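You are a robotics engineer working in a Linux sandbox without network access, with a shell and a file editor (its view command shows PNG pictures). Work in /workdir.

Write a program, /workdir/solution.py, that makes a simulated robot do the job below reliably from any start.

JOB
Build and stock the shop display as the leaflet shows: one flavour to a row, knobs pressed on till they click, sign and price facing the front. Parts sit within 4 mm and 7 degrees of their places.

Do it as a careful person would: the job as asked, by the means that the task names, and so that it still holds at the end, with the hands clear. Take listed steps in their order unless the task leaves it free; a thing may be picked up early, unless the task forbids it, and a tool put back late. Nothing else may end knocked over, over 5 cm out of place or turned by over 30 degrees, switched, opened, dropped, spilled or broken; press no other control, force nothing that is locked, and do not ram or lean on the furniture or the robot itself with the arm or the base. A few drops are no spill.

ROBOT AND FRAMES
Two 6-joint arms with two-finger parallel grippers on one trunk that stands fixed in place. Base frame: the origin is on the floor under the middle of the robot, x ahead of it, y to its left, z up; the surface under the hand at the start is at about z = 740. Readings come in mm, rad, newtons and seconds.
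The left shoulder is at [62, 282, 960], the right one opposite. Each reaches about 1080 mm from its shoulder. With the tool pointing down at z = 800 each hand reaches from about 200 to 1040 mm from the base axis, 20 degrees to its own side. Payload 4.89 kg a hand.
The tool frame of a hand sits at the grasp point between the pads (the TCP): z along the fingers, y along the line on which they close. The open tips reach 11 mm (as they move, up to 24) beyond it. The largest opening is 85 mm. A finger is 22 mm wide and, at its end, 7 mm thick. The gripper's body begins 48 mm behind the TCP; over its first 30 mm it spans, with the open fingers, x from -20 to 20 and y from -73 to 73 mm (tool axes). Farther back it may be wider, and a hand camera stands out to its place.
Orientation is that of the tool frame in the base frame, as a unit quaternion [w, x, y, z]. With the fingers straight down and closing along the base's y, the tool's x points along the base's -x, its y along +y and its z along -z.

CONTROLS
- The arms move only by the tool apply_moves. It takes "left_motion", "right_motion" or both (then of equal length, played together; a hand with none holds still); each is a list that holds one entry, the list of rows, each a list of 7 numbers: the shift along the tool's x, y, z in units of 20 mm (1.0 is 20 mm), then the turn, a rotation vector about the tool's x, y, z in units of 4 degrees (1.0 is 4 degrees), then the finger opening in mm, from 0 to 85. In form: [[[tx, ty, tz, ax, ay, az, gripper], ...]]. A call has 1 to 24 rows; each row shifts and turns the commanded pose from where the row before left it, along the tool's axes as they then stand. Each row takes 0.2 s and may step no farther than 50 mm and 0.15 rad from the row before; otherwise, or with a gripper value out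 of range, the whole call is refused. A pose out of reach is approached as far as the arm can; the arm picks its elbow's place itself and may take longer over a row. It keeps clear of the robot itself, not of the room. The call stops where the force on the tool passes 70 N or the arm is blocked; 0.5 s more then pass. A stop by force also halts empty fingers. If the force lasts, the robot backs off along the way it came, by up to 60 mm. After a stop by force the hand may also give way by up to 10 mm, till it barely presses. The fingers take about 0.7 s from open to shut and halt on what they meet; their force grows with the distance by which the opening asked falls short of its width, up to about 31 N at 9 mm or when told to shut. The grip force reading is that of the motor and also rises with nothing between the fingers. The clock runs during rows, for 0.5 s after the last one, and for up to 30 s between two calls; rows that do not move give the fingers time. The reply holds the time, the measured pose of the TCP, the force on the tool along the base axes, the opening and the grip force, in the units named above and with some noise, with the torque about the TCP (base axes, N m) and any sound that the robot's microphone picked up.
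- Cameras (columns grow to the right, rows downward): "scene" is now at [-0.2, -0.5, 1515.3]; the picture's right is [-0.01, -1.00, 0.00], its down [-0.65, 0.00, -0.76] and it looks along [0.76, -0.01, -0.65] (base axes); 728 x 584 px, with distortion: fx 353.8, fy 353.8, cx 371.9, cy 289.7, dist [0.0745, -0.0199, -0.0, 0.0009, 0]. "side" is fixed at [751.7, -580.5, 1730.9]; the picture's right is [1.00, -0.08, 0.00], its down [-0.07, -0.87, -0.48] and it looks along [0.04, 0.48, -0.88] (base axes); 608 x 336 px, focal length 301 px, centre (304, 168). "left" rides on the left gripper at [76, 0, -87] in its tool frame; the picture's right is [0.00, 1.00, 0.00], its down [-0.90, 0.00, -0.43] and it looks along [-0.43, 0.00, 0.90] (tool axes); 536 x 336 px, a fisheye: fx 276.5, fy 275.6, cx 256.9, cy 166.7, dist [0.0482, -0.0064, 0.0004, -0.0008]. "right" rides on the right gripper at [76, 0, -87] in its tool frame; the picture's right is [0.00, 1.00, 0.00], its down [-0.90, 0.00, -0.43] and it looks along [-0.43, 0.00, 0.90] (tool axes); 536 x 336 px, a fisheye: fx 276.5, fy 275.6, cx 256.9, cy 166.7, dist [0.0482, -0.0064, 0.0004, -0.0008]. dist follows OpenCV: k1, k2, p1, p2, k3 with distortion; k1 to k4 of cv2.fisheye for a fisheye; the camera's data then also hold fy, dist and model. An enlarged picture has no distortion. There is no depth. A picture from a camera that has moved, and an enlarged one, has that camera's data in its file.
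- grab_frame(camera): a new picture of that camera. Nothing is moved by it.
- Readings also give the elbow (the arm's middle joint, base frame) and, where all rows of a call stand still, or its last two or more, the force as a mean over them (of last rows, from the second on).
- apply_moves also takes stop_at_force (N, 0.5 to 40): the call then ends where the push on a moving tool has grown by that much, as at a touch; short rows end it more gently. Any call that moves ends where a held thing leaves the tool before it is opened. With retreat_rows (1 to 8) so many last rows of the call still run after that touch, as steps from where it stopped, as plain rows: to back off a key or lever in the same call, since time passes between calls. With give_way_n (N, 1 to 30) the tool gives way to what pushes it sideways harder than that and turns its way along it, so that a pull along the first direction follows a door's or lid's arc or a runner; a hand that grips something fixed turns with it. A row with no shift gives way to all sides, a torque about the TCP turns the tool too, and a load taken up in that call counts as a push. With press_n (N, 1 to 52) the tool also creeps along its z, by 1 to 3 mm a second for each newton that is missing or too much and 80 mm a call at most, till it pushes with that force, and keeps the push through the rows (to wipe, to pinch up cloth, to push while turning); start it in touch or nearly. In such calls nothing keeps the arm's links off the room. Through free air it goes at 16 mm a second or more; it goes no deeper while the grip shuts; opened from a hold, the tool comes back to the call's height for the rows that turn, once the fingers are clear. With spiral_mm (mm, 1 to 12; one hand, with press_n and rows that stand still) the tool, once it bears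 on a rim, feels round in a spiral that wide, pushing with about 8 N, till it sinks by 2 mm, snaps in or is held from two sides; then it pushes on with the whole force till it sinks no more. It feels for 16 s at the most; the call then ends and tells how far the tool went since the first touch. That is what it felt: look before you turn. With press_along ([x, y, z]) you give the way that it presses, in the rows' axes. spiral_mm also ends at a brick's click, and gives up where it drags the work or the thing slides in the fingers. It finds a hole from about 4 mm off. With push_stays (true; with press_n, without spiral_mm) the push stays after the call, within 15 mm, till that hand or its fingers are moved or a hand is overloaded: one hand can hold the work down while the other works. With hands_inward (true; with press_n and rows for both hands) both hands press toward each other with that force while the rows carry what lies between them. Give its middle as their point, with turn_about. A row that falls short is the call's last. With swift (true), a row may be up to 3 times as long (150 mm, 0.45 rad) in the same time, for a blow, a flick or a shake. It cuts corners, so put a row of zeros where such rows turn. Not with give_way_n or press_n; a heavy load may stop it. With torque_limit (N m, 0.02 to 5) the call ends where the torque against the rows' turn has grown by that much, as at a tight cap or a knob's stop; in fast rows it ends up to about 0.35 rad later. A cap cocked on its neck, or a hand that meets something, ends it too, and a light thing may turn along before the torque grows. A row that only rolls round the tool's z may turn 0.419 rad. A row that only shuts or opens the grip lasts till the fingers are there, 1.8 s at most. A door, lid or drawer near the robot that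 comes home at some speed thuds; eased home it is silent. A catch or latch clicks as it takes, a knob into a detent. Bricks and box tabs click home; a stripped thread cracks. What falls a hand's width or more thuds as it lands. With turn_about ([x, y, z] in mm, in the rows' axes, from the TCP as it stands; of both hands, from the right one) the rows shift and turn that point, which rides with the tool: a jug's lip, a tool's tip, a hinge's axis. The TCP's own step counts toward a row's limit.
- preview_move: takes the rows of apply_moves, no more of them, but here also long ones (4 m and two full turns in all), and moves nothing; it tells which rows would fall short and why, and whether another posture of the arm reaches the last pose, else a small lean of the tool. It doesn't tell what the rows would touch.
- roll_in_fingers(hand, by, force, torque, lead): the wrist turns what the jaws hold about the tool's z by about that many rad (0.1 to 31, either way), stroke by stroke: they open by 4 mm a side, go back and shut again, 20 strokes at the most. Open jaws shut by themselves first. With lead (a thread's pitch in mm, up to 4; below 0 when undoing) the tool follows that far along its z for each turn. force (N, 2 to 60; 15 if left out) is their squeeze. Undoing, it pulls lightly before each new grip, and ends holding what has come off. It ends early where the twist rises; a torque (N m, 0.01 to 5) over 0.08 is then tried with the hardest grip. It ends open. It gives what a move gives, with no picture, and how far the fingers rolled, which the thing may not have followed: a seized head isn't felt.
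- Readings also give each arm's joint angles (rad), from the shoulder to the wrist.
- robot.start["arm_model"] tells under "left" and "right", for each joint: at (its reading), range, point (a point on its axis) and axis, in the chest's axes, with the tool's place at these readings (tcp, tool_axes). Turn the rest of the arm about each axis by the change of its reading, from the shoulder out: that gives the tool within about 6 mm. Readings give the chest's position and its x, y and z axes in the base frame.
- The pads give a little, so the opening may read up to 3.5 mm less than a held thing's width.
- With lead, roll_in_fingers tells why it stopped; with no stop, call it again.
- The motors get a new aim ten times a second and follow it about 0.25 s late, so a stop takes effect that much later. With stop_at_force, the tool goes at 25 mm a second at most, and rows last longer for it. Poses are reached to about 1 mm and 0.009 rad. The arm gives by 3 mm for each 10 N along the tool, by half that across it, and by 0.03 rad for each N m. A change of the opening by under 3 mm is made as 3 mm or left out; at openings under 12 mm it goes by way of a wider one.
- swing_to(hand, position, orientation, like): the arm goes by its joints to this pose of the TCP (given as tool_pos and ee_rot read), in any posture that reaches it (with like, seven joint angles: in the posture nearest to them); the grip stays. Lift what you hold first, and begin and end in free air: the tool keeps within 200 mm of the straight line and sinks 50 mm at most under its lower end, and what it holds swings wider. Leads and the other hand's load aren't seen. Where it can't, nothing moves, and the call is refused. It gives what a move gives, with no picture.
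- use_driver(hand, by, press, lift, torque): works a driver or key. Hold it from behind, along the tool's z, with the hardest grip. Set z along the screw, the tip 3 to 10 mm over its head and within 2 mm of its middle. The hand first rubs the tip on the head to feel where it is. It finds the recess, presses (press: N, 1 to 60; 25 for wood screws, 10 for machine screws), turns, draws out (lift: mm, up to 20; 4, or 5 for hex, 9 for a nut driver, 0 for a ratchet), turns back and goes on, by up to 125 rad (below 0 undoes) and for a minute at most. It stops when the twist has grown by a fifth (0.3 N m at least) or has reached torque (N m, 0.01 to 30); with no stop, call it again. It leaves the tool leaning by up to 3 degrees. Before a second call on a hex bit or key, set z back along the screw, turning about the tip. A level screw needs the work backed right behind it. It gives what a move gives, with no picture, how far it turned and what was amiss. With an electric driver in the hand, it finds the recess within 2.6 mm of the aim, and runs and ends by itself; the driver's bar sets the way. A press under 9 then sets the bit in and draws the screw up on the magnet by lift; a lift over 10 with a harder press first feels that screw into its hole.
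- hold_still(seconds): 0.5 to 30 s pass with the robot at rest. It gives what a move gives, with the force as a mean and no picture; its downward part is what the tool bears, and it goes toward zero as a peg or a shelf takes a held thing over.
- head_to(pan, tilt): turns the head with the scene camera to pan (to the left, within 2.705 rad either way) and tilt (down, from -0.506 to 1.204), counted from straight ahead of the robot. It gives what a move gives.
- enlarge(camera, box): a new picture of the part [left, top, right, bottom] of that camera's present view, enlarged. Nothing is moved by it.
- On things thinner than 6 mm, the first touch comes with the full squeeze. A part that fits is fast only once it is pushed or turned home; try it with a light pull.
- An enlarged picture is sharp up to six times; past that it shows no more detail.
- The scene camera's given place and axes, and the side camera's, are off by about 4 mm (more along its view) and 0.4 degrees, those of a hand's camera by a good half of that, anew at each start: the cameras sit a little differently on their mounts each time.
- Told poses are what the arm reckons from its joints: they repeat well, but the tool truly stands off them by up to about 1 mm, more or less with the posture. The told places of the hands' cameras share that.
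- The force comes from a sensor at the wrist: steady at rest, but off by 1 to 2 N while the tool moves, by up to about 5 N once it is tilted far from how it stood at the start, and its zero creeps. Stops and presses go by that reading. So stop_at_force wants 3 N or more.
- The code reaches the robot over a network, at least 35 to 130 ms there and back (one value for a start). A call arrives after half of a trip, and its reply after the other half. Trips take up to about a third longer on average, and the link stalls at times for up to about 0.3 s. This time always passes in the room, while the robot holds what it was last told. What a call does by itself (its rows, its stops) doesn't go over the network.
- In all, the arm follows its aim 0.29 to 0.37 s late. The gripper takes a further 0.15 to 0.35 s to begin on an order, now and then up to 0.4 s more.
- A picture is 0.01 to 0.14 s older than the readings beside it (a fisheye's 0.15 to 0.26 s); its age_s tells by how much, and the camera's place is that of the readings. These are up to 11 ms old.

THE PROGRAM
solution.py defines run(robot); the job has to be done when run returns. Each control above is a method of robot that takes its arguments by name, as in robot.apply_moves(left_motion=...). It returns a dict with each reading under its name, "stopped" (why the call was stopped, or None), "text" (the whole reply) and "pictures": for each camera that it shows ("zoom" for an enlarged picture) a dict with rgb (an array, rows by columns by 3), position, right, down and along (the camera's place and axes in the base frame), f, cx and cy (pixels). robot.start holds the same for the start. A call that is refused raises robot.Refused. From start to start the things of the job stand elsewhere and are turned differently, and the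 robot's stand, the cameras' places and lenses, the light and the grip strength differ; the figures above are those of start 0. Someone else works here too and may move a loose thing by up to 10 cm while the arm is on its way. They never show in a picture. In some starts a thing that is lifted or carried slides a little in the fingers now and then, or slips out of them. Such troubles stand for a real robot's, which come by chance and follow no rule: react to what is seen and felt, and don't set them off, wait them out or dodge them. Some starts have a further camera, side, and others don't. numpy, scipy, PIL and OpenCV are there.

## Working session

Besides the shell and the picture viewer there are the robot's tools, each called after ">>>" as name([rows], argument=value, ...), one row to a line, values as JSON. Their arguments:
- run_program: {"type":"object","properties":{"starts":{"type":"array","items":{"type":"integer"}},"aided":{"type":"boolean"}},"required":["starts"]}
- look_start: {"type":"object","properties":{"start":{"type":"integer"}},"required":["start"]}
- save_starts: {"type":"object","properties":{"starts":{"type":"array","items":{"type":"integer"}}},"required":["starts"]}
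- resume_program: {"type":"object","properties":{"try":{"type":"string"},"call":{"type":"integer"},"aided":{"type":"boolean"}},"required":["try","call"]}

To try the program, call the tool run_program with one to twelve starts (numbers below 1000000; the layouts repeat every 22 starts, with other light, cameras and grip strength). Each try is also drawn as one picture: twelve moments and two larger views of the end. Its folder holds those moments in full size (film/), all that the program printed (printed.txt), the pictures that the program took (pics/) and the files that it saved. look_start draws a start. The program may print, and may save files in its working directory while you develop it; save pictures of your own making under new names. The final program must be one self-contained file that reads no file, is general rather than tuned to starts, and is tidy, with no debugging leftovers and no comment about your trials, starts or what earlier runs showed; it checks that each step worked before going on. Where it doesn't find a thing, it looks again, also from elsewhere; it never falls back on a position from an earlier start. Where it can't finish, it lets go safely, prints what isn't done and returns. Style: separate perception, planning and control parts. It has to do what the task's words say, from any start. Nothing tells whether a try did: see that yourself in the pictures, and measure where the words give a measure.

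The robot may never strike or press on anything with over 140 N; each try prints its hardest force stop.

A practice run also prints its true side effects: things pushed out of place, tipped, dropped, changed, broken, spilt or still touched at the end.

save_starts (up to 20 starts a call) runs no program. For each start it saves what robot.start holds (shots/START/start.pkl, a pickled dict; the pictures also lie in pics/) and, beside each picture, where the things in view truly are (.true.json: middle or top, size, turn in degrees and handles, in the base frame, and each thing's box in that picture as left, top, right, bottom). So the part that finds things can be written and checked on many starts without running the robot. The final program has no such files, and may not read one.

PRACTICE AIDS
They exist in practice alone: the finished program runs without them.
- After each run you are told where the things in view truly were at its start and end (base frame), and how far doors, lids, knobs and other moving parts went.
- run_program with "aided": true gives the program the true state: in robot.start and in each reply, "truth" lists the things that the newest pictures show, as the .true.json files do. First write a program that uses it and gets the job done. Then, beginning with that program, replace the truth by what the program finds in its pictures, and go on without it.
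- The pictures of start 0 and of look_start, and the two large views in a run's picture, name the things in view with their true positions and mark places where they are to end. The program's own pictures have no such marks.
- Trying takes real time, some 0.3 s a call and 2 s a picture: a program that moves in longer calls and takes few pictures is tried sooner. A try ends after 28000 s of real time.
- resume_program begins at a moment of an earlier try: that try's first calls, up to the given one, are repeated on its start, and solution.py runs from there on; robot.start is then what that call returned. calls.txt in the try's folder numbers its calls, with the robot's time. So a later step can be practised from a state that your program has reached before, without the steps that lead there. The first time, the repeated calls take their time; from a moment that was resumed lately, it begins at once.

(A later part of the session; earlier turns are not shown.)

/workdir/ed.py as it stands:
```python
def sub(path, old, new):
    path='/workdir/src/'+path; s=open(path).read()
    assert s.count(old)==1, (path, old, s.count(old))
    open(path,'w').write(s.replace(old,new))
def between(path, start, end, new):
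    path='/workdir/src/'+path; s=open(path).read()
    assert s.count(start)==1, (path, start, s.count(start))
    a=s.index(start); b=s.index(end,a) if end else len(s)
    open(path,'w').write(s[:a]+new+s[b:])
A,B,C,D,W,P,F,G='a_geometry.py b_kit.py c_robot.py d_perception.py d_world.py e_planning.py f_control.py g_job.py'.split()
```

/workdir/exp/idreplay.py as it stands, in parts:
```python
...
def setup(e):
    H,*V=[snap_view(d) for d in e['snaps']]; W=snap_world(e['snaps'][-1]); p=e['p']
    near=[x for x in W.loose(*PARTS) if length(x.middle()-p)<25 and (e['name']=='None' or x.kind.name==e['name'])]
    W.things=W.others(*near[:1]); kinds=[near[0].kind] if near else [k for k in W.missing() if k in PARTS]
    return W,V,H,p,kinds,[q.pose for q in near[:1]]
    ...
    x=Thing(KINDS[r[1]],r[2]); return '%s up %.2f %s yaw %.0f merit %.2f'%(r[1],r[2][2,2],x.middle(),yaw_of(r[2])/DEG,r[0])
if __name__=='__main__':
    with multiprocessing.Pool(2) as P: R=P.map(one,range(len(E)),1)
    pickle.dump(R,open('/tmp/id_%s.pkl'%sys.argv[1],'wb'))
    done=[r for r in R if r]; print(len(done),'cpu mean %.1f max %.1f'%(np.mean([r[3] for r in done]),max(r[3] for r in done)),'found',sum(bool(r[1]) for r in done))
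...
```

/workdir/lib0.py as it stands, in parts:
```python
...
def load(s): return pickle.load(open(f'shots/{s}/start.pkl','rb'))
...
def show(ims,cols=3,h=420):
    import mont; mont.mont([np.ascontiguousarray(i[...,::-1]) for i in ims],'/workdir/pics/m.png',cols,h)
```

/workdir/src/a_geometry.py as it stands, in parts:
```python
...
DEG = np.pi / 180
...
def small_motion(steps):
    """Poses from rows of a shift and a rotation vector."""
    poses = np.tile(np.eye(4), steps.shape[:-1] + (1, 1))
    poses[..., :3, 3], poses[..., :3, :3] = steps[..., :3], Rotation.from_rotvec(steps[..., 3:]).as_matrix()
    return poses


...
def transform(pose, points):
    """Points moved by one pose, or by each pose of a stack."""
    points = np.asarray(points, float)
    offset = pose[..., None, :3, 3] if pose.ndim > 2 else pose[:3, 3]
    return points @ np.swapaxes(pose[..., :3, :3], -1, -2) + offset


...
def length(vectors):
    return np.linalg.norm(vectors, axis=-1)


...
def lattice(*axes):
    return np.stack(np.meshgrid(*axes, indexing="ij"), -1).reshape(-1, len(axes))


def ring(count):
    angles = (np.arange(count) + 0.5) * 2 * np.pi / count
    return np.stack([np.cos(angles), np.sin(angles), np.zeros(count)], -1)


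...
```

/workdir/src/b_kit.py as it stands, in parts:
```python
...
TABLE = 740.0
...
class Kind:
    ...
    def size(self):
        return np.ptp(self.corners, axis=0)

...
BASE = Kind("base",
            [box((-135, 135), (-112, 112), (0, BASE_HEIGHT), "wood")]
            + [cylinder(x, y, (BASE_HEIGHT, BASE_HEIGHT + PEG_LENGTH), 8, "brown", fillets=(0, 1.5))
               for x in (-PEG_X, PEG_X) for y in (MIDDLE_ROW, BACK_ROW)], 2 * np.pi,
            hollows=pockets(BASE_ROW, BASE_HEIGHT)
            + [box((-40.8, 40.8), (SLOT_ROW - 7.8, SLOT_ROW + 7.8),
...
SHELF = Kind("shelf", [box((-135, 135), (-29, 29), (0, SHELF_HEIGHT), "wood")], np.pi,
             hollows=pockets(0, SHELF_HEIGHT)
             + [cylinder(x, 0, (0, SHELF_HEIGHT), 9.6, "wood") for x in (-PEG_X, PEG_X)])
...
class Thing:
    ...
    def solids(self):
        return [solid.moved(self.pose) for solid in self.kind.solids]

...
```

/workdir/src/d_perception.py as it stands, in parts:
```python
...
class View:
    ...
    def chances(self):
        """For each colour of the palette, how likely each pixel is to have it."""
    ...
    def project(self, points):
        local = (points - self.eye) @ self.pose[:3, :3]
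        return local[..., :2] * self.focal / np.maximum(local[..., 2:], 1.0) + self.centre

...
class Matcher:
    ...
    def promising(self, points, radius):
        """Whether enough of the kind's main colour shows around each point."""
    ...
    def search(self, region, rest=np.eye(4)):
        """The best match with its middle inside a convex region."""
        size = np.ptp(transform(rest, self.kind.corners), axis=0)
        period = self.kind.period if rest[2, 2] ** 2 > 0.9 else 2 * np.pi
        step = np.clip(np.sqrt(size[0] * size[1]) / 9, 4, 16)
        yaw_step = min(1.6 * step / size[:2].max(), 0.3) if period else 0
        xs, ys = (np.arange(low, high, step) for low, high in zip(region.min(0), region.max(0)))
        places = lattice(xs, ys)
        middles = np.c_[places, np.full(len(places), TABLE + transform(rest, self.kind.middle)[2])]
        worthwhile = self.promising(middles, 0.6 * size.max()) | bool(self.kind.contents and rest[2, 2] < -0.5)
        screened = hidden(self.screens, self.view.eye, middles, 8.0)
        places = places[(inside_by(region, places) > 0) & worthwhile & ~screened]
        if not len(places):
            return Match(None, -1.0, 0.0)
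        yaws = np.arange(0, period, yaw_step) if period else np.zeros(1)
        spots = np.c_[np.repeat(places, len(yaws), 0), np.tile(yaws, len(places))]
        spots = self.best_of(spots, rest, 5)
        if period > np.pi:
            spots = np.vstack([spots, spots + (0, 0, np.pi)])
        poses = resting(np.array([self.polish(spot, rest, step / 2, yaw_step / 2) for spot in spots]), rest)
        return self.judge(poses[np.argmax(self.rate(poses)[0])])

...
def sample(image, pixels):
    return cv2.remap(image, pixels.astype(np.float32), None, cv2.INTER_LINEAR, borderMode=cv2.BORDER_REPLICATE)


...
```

```bash
cd /workdir && cp -r src /tmp/src_v9 && python3 - <<'E'
from ed import *
sub(D,"""        worthwhile = self.promising(middles, 0.6 * size.max()) | bool(self.kind.contents and rest[2, 2] < -0.5)
""","""        fallen = rest[2, 2] < 0.5  # then the main colour may be turned away
        worthwhile = self.promising(middles, 0.6 * size.max()) | fallen
""")
E
time OMP_NUM_THREADS=1 OPENBLAS_NUM_THREADS=1 python3 -m exp.idreplay b a
```

```text
289 cpu mean 2.1 max 12.4 found 172
22 24 225 1008 [499, 501, 504] [1196.  189.  754.] | None -> red tub up 0.06 [1183.  173.  765.] yaw -7 merit 1.30
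50 25 239 1952 [941, 944, 946] [ 890. -345.  754.] | None -> price block up 0.00 [ 901. -346.  747.] yaw 24 merit 2.26
53 25 239 2043 [978, 981, 983] [ 922. -325.  754.] | None -> price block up -0.00 [ 901. -346.  747.] yaw 24 merit 2.26
183 30 1 1863 [931, 934, 936] [ 778. -402.  747.] | None -> price block up -0.00 [ 778. -402.  747.] yaw 41 merit 2.29
184 30 1 1909 [952, 955, 957] [ 778. -404.  748.] | None -> price block up -0.00 [ 778. -404.  747.] yaw 41 merit 2.28
259 30 7 1684 [835, 838, 840] [ 731. -373.  747.] | None -> price block up 0.00 [ 731. -373.  747.] yaw 76 merit 2.26
281 31 281 981 [491, 494, 496] [845. 217. 754.] | None -> price block up -0.00 [872. 222. 747.] yaw -89 merit 2.14
283 31 281 1023 [506, 509, 511] [866. 118. 838.] | None -> price block up 0.18 [873. 222. 748.] yaw -89 merit 2.04
284 31 281 1053 [518, 520, 522] [872. 223. 754.] | None -> price block up -0.00 [872. 222. 747.] yaw -89 merit 2.26
real	5m2.443s
user	9m49.134s
sys	0m6.941s
```

```bash
cd /workdir && cat > exp/idnone.py <<'E'
from exp.idreplay import *
R=pickle.load(open('/tmp/id_%s.pkl'%sys.argv[1],'rb')); ims=[]
for i,(e,r) in enumerate(zip(E,R)):
    if r and not r[1]:
        W,V,H,p,kinds,hints=setup(e); v=V[0]; c=v.project(p).astype(int); h=110
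        im=np.pad(v.rgb,((h,h),(h,h),(0,0)))[max(c[1],0):c[1]+2*h,max(c[0],0):c[0]+2*h].copy()
        if im.shape[:2]!=(2*h,2*h): continue
        cv2.putText(im,'%d %s:%s'%(i,e['run'],e['start']),(3,16),0,.55,(255,255,0),2); cv2.putText(im,','.join(k.name[:7] for k in kinds),(3,214),0,.5,(255,0,255),2); ims.append(im)
print(len(ims)); k=int(sys.argv[2]); show(ims[k*60:k*60+60],10,170)
E
python3 -m exp.idnone b 0 && cp pics/m.png pics/m0.png && python3 -m exp.idnone b 1
```

```text
117
117
```

View /workdir/pics/m0.png

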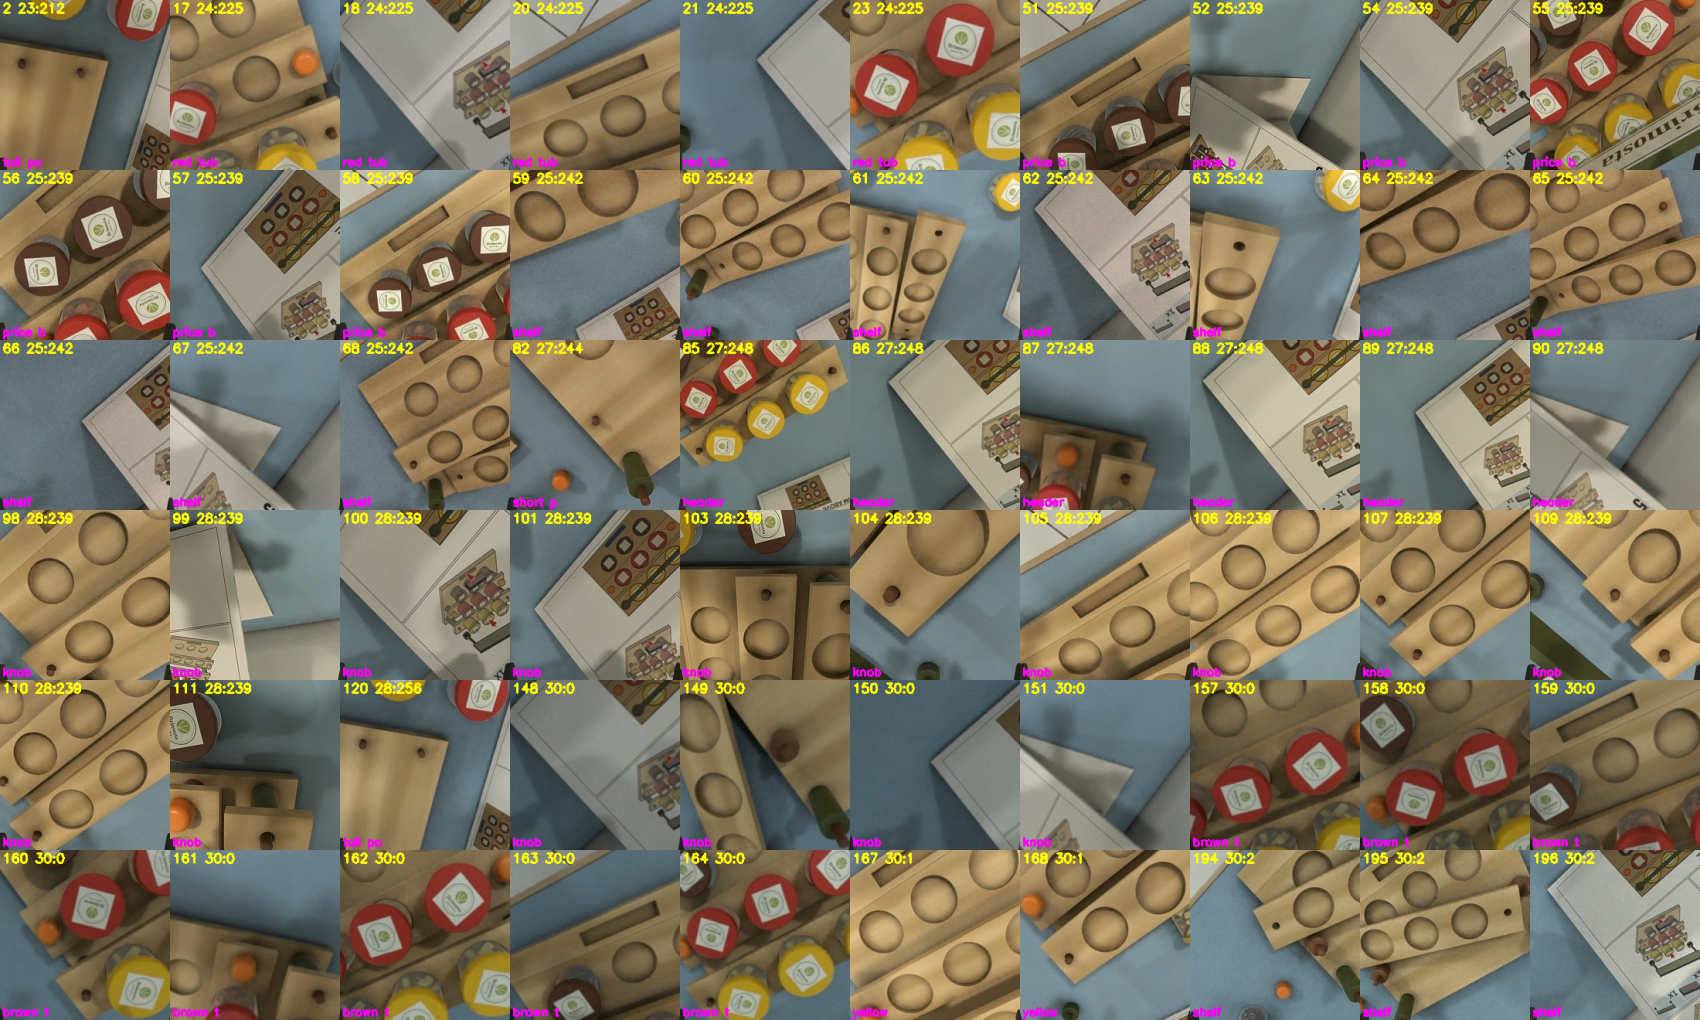

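View /workdir/pics/m.png

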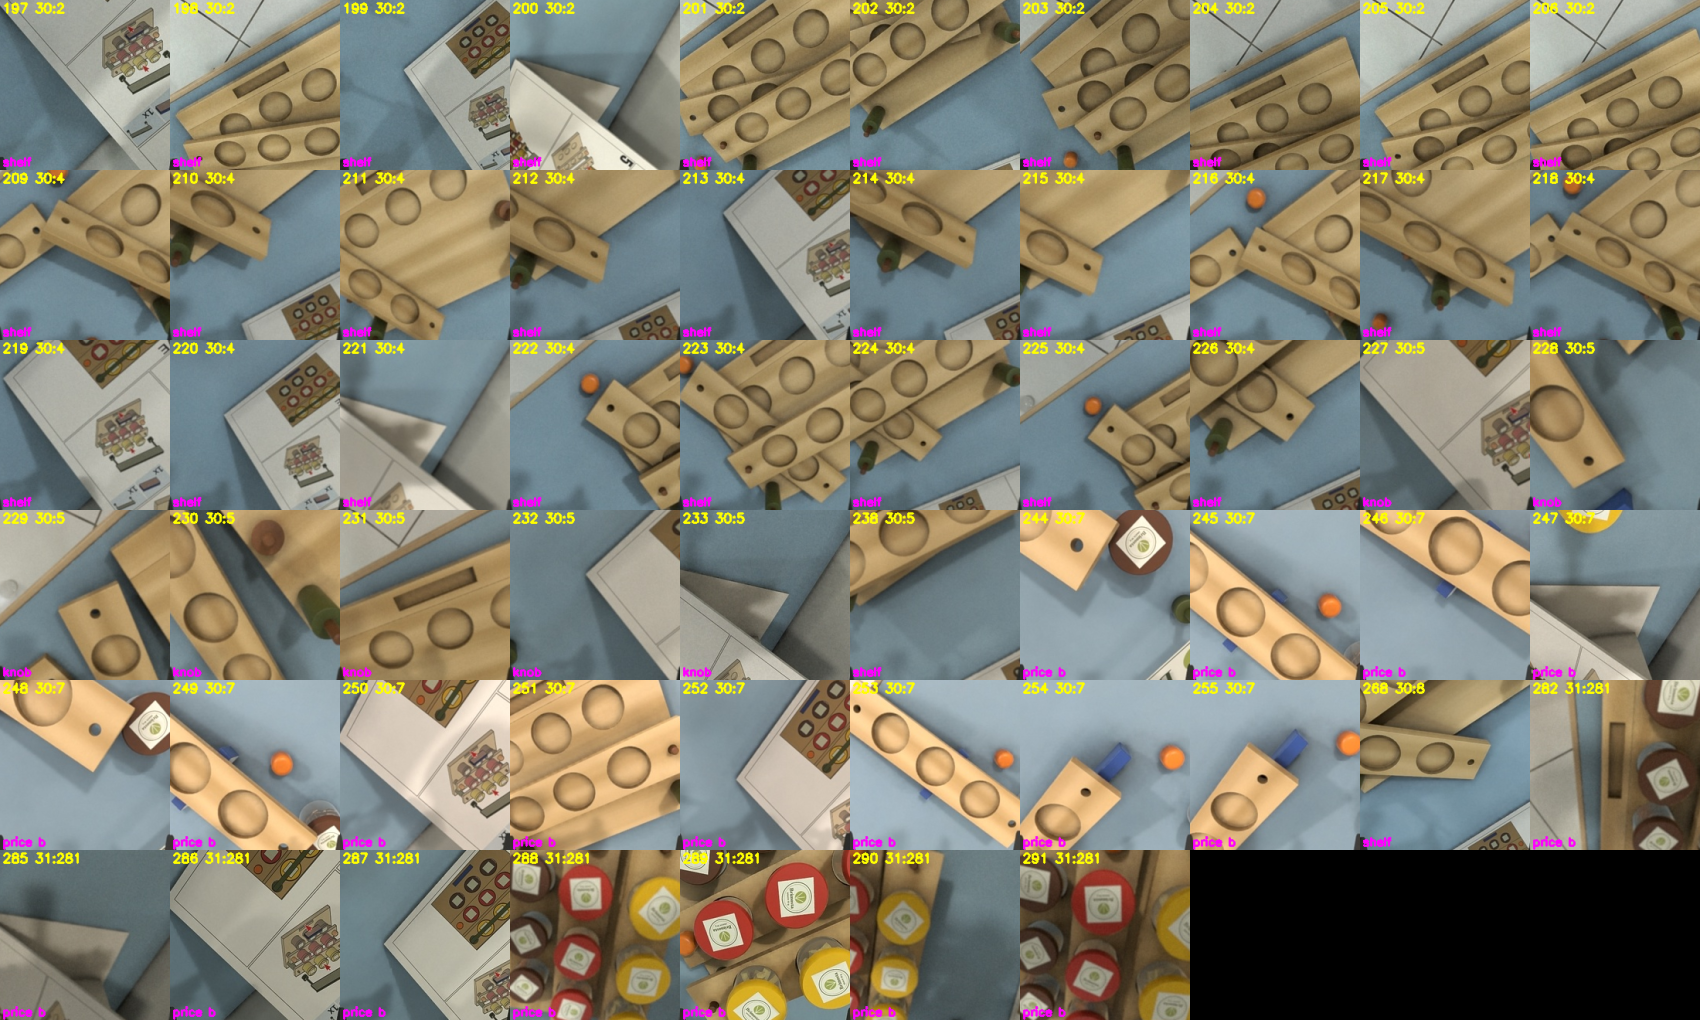

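```bash
cd /workdir && cat src/a_geometry.py | sed -n 1,236p
```

```text
"""Build and stock the shop display shown on the leaflet.

The robot tunes its cameras on the display's base, finds the parts by their colours and edges,
and draws the base to where both arms reach it.  Then it fits the parts in the leaflet's order.
Each part is looked at before it is taken, over its place and after it is let go.  A part that
has moved or fallen is looked for, stood up and fitted anew.

The file has five parts: geometry, models of the kit and the robot, perception, planning and
control.  Lengths are in mm and angles in rad; poses are 4 x 4 matrices.
"""
import itertools
from dataclasses import dataclass, replace
from functools import cached_property, lru_cache

import cv2
import numpy as np
from scipy.spatial.transform import Rotation

# ======================================================================================
# Geometry
# ======================================================================================

DEG = np.pi / 180
EX, EY, EZ = np.eye(3)


def first_of(options):
    """The first of the options that is not None, or None."""
    return next(filter(None, options), None)


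def make_pose(position=(0, 0, 0), rotation=None):
    pose = np.eye(4)
    pose[:3, 3] = position
    if rotation is not None:
        pose[:3, :3] = rotation
    return pose


def shift(x=0.0, y=0.0, z=0.0):
    return make_pose((x, y, z))


def turn(rotvec, about=(0, 0, 0)):
    rotation = Rotation.from_rotvec(rotvec).as_matrix()
    return make_pose(about - rotation @ about, rotation)


def small_motion(steps):
    """Poses from rows of a shift and a rotation vector."""
    poses = np.tile(np.eye(4), steps.shape[:-1] + (1, 1))
    poses[..., :3, 3], poses[..., :3, :3] = steps[..., :3], Rotation.from_rotvec(steps[..., 3:]).as_matrix()
    return poses


def raised(poses, height):
    return shift(z=height) @ poses


def inverse(pose):
    return np.linalg.inv(pose)


def transform(pose, points):
    """Points moved by one pose, or by each pose of a stack."""
    points = np.asarray(points, float)
    offset = pose[..., None, :3, 3] if pose.ndim > 2 else pose[:3, 3]
    return points @ np.swapaxes(pose[..., :3, :3], -1, -2) + offset


def rotvec_of(pose):
    return Rotation.from_matrix(pose[..., :3, :3]).as_rotvec()


def yaw_of(pose):
    return np.arctan2(pose[..., 1, 0], pose[..., 0, 0])


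def wrap(angle, period=2 * np.pi):
    return (angle + period / 2) % period - period / 2


def length(vectors):
    return np.linalg.norm(vectors, axis=-1)


def unit(vectors):
    return vectors / np.maximum(length(vectors)[..., None], 1e-9)


def dot(a, b):
    return np.sum(a * b, axis=-1)


def angle_between(a, b):
    return np.arctan2(length(np.cross(a, b)), dot(a, b))


def swing(a, b):
    """Rotation vector of the shortest turn from direction a to direction b."""
    return unit(np.cross(a, b)) * angle_between(a, b)


def spread(half, step):
    """Evenly spaced values from -half to half, no farther apart than step."""
    count = int(np.ceil(2 * half / step - 1e-6)) + 1
    return np.linspace(-half, half, count) if count > 1 else np.zeros(1)


def lattice(*axes):
    return np.stack(np.meshgrid(*axes, indexing="ij"), -1).reshape(-1, len(axes))


def ring(count):
    angles = (np.arange(count) + 0.5) * 2 * np.pi / count
    return np.stack([np.cos(angles), np.sin(angles), np.zeros(count)], -1)


def circle(centre, radius):
    """A polygon around a point, seen from above."""
    return centre[:2] + radius * ring(8)[:, :2]


@dataclass(eq=False)
class Solid:
    """A box, or a cylinder along its own z."""
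    pose: np.ndarray
    half: np.ndarray
    round: bool = False
    colours: tuple = ()
    fillets: tuple = (0.0, 0.0)

    def moved(self, pose):
        return Solid(pose @ self.pose, self.half, self.round, self.colours, self.fillets)

    def grown(self, margin):
        return Solid(self.pose, self.half + margin, self.round)

    def corners(self):
        if self.round:
            local = np.vstack([ring(12) + EZ, ring(12) - EZ])
        else:
            local = lattice(*[(-1, 1)] * 3)
        return transform(self.pose, local * self.half)

    def lowest(self):
        drops = np.abs(self.pose[2, :3]) * self.half
        return self.pose[2, 3] - drops[2] - (length(drops[:2]) if self.round else drops[:2].sum())

    def distance(self, points):
        gap = np.abs(transform(inverse(self.pose), points))
        if self.round:
            gap = np.stack([length(gap[:, :2]), gap[:, 2]], -1) - self.half[1:]
        else:
            gap = gap - self.half
        return length(np.maximum(gap, 0)) + np.minimum(gap.max(-1), 0)

    def hides(self, eye, points, grow=0.0):
        """Whether the solid, grown by a margin, lies between the eye and each point."""
        back = inverse(self.pose)
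        start = transform(back, eye)
        ray = transform(back, points) - start
        ray = np.where(np.abs(ray) < 1e-9, 1e-9, ray)
        half = self.half + grow
        low, high = (-half - start) / ray, (half - start) / ray
        enter, leave = np.minimum(low, high), np.maximum(low, high)
        if self.round:
            a, b = dot(ray[:, :2], ray[:, :2]), ray[:, :2] @ start[:2]
            square = b * b - a * (start[:2] @ start[:2] - half[0] ** 2)
            root = np.sqrt(np.maximum(square, 0))
            enter[:, 0], leave[:, 0] = (-b - root) / a, (-b + root) / a
        enter, leave = enter.max(-1), leave.min(-1)
        return (enter < leave) & (enter < 1) & (enter > 0)

    def spheres(self, spacing=1.7):
        """Rows of centre and radius that fill the solid, its corners included."""
        radius = self.half.min()
        step = max(spacing * radius, 6.0)
        centres = lattice(*[spread(half - radius, step) for half in self.half])
        if self.round:
            centres = centres[length(centres[:, :2]) <= self.half[0] - radius + 1e-6]
        corners = self.corners()
        return np.vstack([np.c_[transform(self.pose, centres), np.full(len(centres), radius)],
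                          np.c_[corners, np.zeros(len(corners))]])


def box(xs, ys, zs, *colours, fillet=0.0):
    spans = np.array([xs, ys, zs], float)
    return Solid(make_pose(spans.mean(1)), np.abs(spans[:, 1] - spans[:, 0]) / 2, False, colours,
                 (fillet, fillet))


def cylinder(x, y, zs, diameter, *colours, fillets=(0.0, 0.0)):
    half = np.array([diameter, diameter, zs[1] - zs[0]]) / 2
    return Solid(shift(x, y, np.mean(zs)), half, True, colours, fillets)


def bar(start, end, width, depth=None):
    """A cylinder from start to end or, given a depth, a box."""
    start, end = np.asarray(start, float), np.asarray(end, float)
    along = end - start
    pose = make_pose((start + end) / 2) @ turn(swing(EZ, along * np.sign(along[2] or 1)))
    return Solid(pose, np.array([width, depth or width, length(along)]) / 2, depth is None)


def hidden(solids, eye, points, grow=0.0):
    """Whether any of the solids lies between the eye and each point."""
    result = np.zeros(len(points), bool)
    rays = unit(points - eye)
    for solid in solids:
        middle = solid.pose[:3, 3] - eye
        reach = length(solid.half + grow)
        near = np.flatnonzero((middle @ middle - (rays @ middle) ** 2 < reach ** 2) & ~result)
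        if len(near):
            result[near] = solid.hides(eye, points[near], grow)
    return result


def clearance(solids, centres, radii, limit=30.0):
    """Least gap, up to limit, between the solids and each set of spheres in a stack."""
    count, size = centres.shape[:2]
    points, radii = centres.reshape(-1, 3), np.tile(radii, count)
    gaps = np.full(len(points), limit)
    bounds = [(corners.min(0) - 1, corners.max(0) + 1) for corners in (s.corners() for s in solids)]
    top = max((high[2] for _, high in bounds), default=-np.inf)
    low_ones = np.flatnonzero(points[:, 2] - radii < top + limit)
    points, radii = points[low_ones], radii[low_ones]
    x, y, z = points.T
    reach = radii + limit
    for solid, (low, high) in zip(solids, bounds):
        near = np.flatnonzero((y + reach > low[1]) & (y - reach < high[1]) & (x + reach > low[0])
                              & (x - reach < high[0]) & (z - reach < high[2]))
        if len(near):
            found = solid.distance(points[near]) - radii[near]
            gaps[low_ones[near]] = np.minimum(gaps[low_ones[near]], found)
    return gaps.reshape(count, size).min(1)
```

```bash
cd /workdir && cat > exp/pock.py <<'E'
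from exp.idreplay import *
def pocket_likeness(view, points):
    inner, outer = (sample(view.features[..., 2], view.project(points[:, None] + radius * ring(20))) for radius in (21, 27.5))
    return np.clip(10 * (outer - inner), -1, 1).mean(1)
def find_pockets(views, point, count=14):
    xy=np.arange(-170,171,3.5)
    pts=lattice(point[0]+xy,point[1]+xy,TABLE+np.arange(12,110,5.))
    sc=np.concatenate([np.mean([pocket_likeness(v,part) for v in views],0) for part in np.array_split(pts,len(pts)//20000+1)])
    out=[]
    for _ in range(count):
        i=sc.argmax(); out.append((sc[i],pts[i])); sc[length((pts-pts[i])*(1,1,.5))<18]=-1
    return out
if __name__=='__main__':
  ims=[]
  for i in map(int,sys.argv[1:]):
    e=E[i]; W,V,H,p,kinds,hints=setup(e); t0=time.time()
    P=find_pockets(V+[H],p)
    known=np.array([transform(t.pose,(h.pose[0,3],h.pose[1,3],t.kind.solids[0].half[2]*2)) for t in W.things if t.kind in(BASE,SHELF) for h in t.kind.hollows[:3]])
    print(i,'%.1fs'%(time.time()-t0),' '.join('%s%.2f%s'%('K' if length(known-q).min()<10 else '',s,q.round().astype(int)) for s,q in P[:10]))
    for v in (V[0],H):
        im=v.rgb.copy()
        for s,q in P:
            if s>.3: cv2.polylines(im,[v.project(q+24.3*ring(20)).astype(np.int32)],True,(0,255,0) if length(known-q).min()<10 else (255,0,255),1); cv2.putText(im,'%d'%(100*s),tuple(v.project(q).astype(int).tolist()),0,.5,(255,255,0),2)
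        cv2.putText(im,str(i),(5,25),0,.9,(255,255,0),2); ims.append(im)
  show(ims,6,300)
E
python3 -m exp.pock 59 60 194 195 209 210 211 238 268 245 222 201
```

```text
59 0.8s K1.00[776 -71 797] K0.99[780  -1 797] 0.73[843 -36 822] K0.71[ 773 -138  797] 0.66[839 -99 792] 0.65[958 111 752] 0.63[948  93 787] 0.60[1095  -57  847] 0.59[1049  -26  807] 0.56[1056   20  757]
60 0.8s K1.00[781  -1 797] K1.00[ 770 -138  802] K0.95[777 -71 797] K0.95[ 707 -134  757] K0.93[711 -64 757] K0.83[714   2 757] 0.75[844 -36 822] 0.71[837 -99 802] 0.66[949  93 787] 0.58[ 935 -243  782]
194 0.8s 1.00[ 708 -227  777] 0.98[ 725 -164  787] K0.82[ 680 -136  762] K0.82[ 680 -202  762] 0.76[ 739 -241  767] 0.69[ 732 -255  792] 0.66[ 802 -258  752] 0.66[ 785 -405  752] 0.64[ 746 -258  752] 0.62[ 781 -335  752]
195 0.8s 1.00[747 -98 792] 0.98[ 730 -161  782] 0.97[ 709 -228  777] K0.92[681 -67 757] K0.87[ 681 -133  762] 0.74[807 -18 767] K0.74[ 681 -203  762] 0.73[ 740 -252  762] 0.72[828  -7 757] 0.71[754  -7 797]
209 0.8s K0.99[ 669 -294  752] K0.97[729 -56 757] K0.91[ 729 -122  757] K0.88[ 662 -364  752] 0.63[ 827 -178  817] 0.62[ 876 -178  757] 0.58[ 858 -164  797] 0.58[ 694 -241  752] 0.57[ 862 -297  752] 0.56[ 858 -185  762]
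210 0.8s 0.67[1103 -167  842] 0.67[ 851 -167  797] 0.64[ 858 -185  762] 0.60[792  46 847] 0.59[ 879 -178  752] 0.59[1068  -83  767] 0.56[ 932 -290  807] 0.56[1086 -164  847] 0.54[1068 -129  792] 0.53[1033 -118  807]
211 0.8s K0.99[ 730 -125  757] K0.99[730 -55 757] K0.99[730  12 757] 0.73[856  64 767] 0.71[ 863 -163  807] 0.65[804  64 762] 0.64[849  50 787] 0.64[877  71 757] 0.63[870  54 782] 0.58[ 643 -170  752]
238 0.8s K0.91[ 751 -106  797] K0.86[ 747 -172  797] 0.86[1024 -333  752] K0.75[758 -39 797] 0.65[1006 -333  762] 0.64[ 758 -211  797] 0.62[ 789 -113  762] 0.60[1017 -319  772] 0.59[800 -43 757] 0.56[838   6 792]
268 0.8s K1.00[780 -60 797] K0.81[ 776 -127  802] K0.74[780   6 797] 0.63[1077 -113  792] 0.63[ 794 -179  822] 0.63[1077 -256  752] 0.62[ 843 -190  807] 0.59[850  66 752] 0.59[ 752 -144  827] 0.58[1063  -71  757]
245 0.8s 0.84[ 646 -384  767] 0.80[ 712 -381  782] 0.72[ 778 -374  797] 0.66[ 768 -199  757] 0.54[ 610 -398  757] 0.54[ 708 -416  772] 0.53[ 828 -328  812] 0.52[ 782 -209  782] 0.49[ 810 -328  802] 0.49[ 838 -335  772]
222 0.8s K0.99[ 795 -124  797] 0.99[ 722 -156  767] K0.99[799 -58 797] K0.96[732 -54 757] 0.74[ 638 -177  757] 0.68[ 844 -114  777] 0.61[743 -51 847] 0.61[ 757 -156  772] 0.59[ 767 -191  772] 0.57[ 746 -170  797]
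201 0.8s K1.00[748 -72 797] K0.99[ 748 -208  797] K0.98[ 744 -138  802] K0.93[ 681 -138  757] K0.85[685 -68 757] 0.72[ 709 -233  772] 0.70[ 814 -261  752] K0.67[ 678 -205  762] 0.67[818  -9 757] 0.62[807 -23 767]
```

View /workdir/pics/m.png

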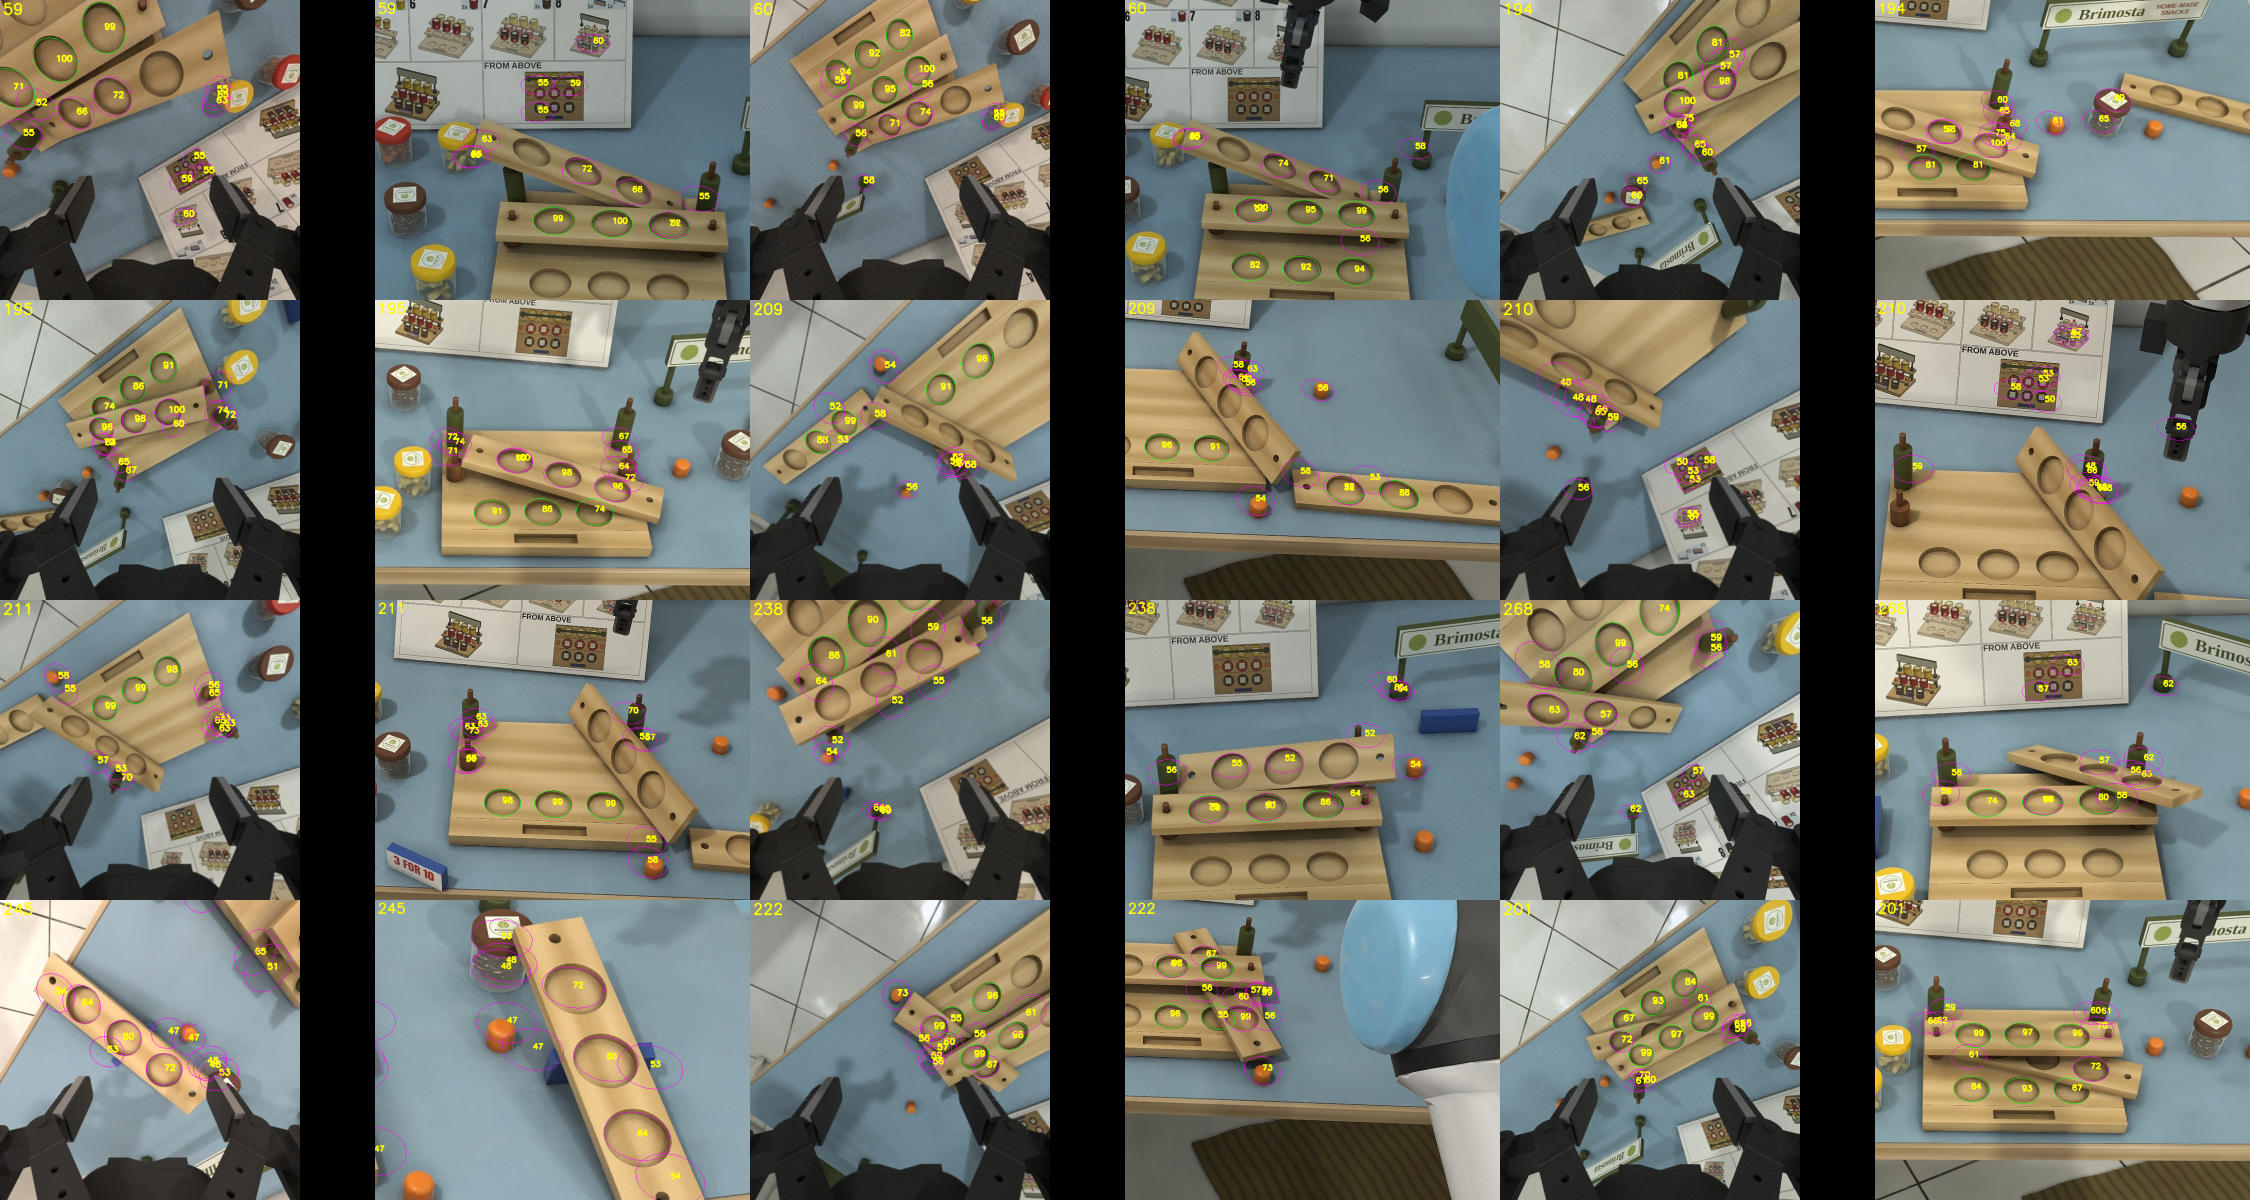

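```bash
cd /workdir && cat > exp/pock.py <<'E'
from exp.idreplay import *
def pocket_likeness(views, rims):
    """How much the views show a pocket's rim, wood that is darker within, in each of the poses; up to 1."""
    total = 0.0
    for view in views:
        inner, outer = (view.project(transform(rims, radius * ring(16))) for radius in (21, 27.5))
        darker = sample(view.features[..., 2], outer) - sample(view.features[..., 2], inner)
        total += (np.clip(10 * darker, -1, 1) * sample(view.chances["wood"], outer)).mean(1)
    return total / len(views)
def find_pockets(views, point, known, count=6):
    pts=lattice(*(point[:2, None]+np.arange(-150,151,4)),TABLE+np.arange(12,120,6.))
    wooden=sum(view.chances["wood"][tuple(np.clip(view.project(pts)[:,::-1],0,np.array(view.rgb.shape[:2])-1).astype(int).T)] for view in views)
    pts=pts[(wooden>0.5*len(views))&(length(pts[:,None]-known).min(1)>16)]
    tilts=np.vstack([np.zeros(3),0.33*ring(6),0.64*ring(12)])
    best=np.full(len(pts),-1.); bt=np.zeros((len(pts),3))
    for t in tilts:
        sc=np.concatenate([pocket_likeness(views,small_motion(np.c_[part,np.tile(t,(len(part),1))])) for part in np.array_split(pts,len(pts)//20000+1)])
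        bt[sc>best]=t; best=np.maximum(best,sc)
    out=[]
    for _ in range(count):
        i=best.argmax(); out.append((best[i],small_motion(np.r_[pts[i],bt[i]]))); best[length((pts-pts[i])*(1,1,.5))<25]=-1
    return out,len(pts)
if __name__=='__main__':
  ims=[]
  for i in map(int,sys.argv[1:]):
    e=E[i]; W,V,H,p,kinds,hints=setup(e); t0=time.time()
    known=np.array([transform(t.pose,(h.pose[0,3],h.pose[1,3],t.kind.solids[0].half[2]*2)) for t in W.things if t.kind in(BASE,SHELF) for h in t.kind.hollows[:3]])
    P,n=find_pockets(V+[H],p,known)
    print(i,n,'%.1fs'%(time.time()-t0),' '.join('%.2f%s%d'%(s,q[:3,3].round().astype(int),np.arccos(q[2,2])/DEG) for s,q in P))
    for v in (V[0],H):
        im=v.rgb.copy()
        for s,q in P:
            if s>.2: cv2.polylines(im,[v.project(transform(q,24.3*ring(20))).astype(np.int32)],True,(255,0,255),1); cv2.putText(im,'%d'%(100*s),tuple(v.project(q[:3,3]).astype(int).tolist()),0,.7,(255,255,0),2)
        cv2.putText(im,str(i),(5,25),0,.9,(255,255,0),2); ims.append(im)
  show(ims,6,270)
E
python3 -m exp.pock 59 60 194 195 209 210 211 238 268 245 222 201
```

```text
59 28645 2.0s 0.87[838 -99 794]18 0.82[842 -35 824]18 0.75[846  25 848]18 0.55[ 818 -131  782]18 0.55[826 -55 776]36 0.50[814  -3 764]0
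60 50079 3.4s 0.77[848  25 848]18 0.77[844 -35 818]18 0.77[840 -99 794]18 0.59[ 808 -147  764]0 0.57[812  -3 770]0 0.55[ 744 -119  782]36
194 28147 1.9s 0.93[ 728 -162  782]0 0.92[ 708 -226  776]0 0.60[ 736 -242  770]18 0.57[ 700 -158  758]36 0.56[ 696 -190  776]36 0.56[ 760 -174  776]0
195 51031 3.5s 0.98[ 708 -229  776]0 0.98[ 728 -165  782]0 0.89[748 -97 788]0 0.67[ 740 -241  764]18 0.58[824 -25 752]36 0.58[ 684 -133  782]36
209 35666 2.6s 0.51[ 876 -109  752]36 0.50[ 720 -129  830]36 0.49[ 796 -145  764]18 0.48[ 840 -113  782]36 0.47[ 740 -165  752]36 0.47[ 832 -137  752]36
210 23959 1.7s 0.55[ 855 -125  782]36 0.50[ 795 -145  758]36 0.46[ 847 -101  764]36 0.45[ 819 -133  752]36 0.44[ 875 -113  752]36 0.43[1051 -117  782]36
211 55297 4.1s 0.63[ 841 -114  818]18 0.62[869  54 758]36 0.57[ 733 -126  776]36 0.55[ 745 -130  824]0 0.55[ 717 -158  764]18 0.54[733 -58 776]36
238 28284 2.2s 0.81[823 -73 800]36 0.79[ 807 -137  812]36 0.77[ 795 -201  824]36 0.66[ 771 -133  842]18 0.65[ 783 -169  806]18 0.64[ 755 -213  800]0
268 33368 2.6s 0.87[ 790 -180  818]18 0.84[886 -88 776]18 0.82[ 838 -132  800]18 0.60[790 -80 836]18 0.60[854  40 764]36 0.57[ 778 -156  800]18
245 16412 1.4s 0.94[ 714 -381  776]18 0.90[ 778 -377  794]18 0.59[ 646 -385  770]18 0.47[ 818 -381  794]36 0.40[ 686 -369  806]18 0.40[ 626 -373  788]36
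222 25288 2.1s 0.94[ 723 -157  770]0 0.61[ 755 -157  776]36 0.57[ 835 -117  788]18 0.55[ 783 -133  764]18 0.54[ 735 -117  854]0 0.54[743 -53 848]0
201 53371 4.2s 0.81[ 706 -231  782]36 0.69[714 -63 788]18 0.62[ 746 -243  794]36 0.61[ 754 -139  782]36 0.60[ 682 -143  776]36 0.57[718 -35 764]36
```

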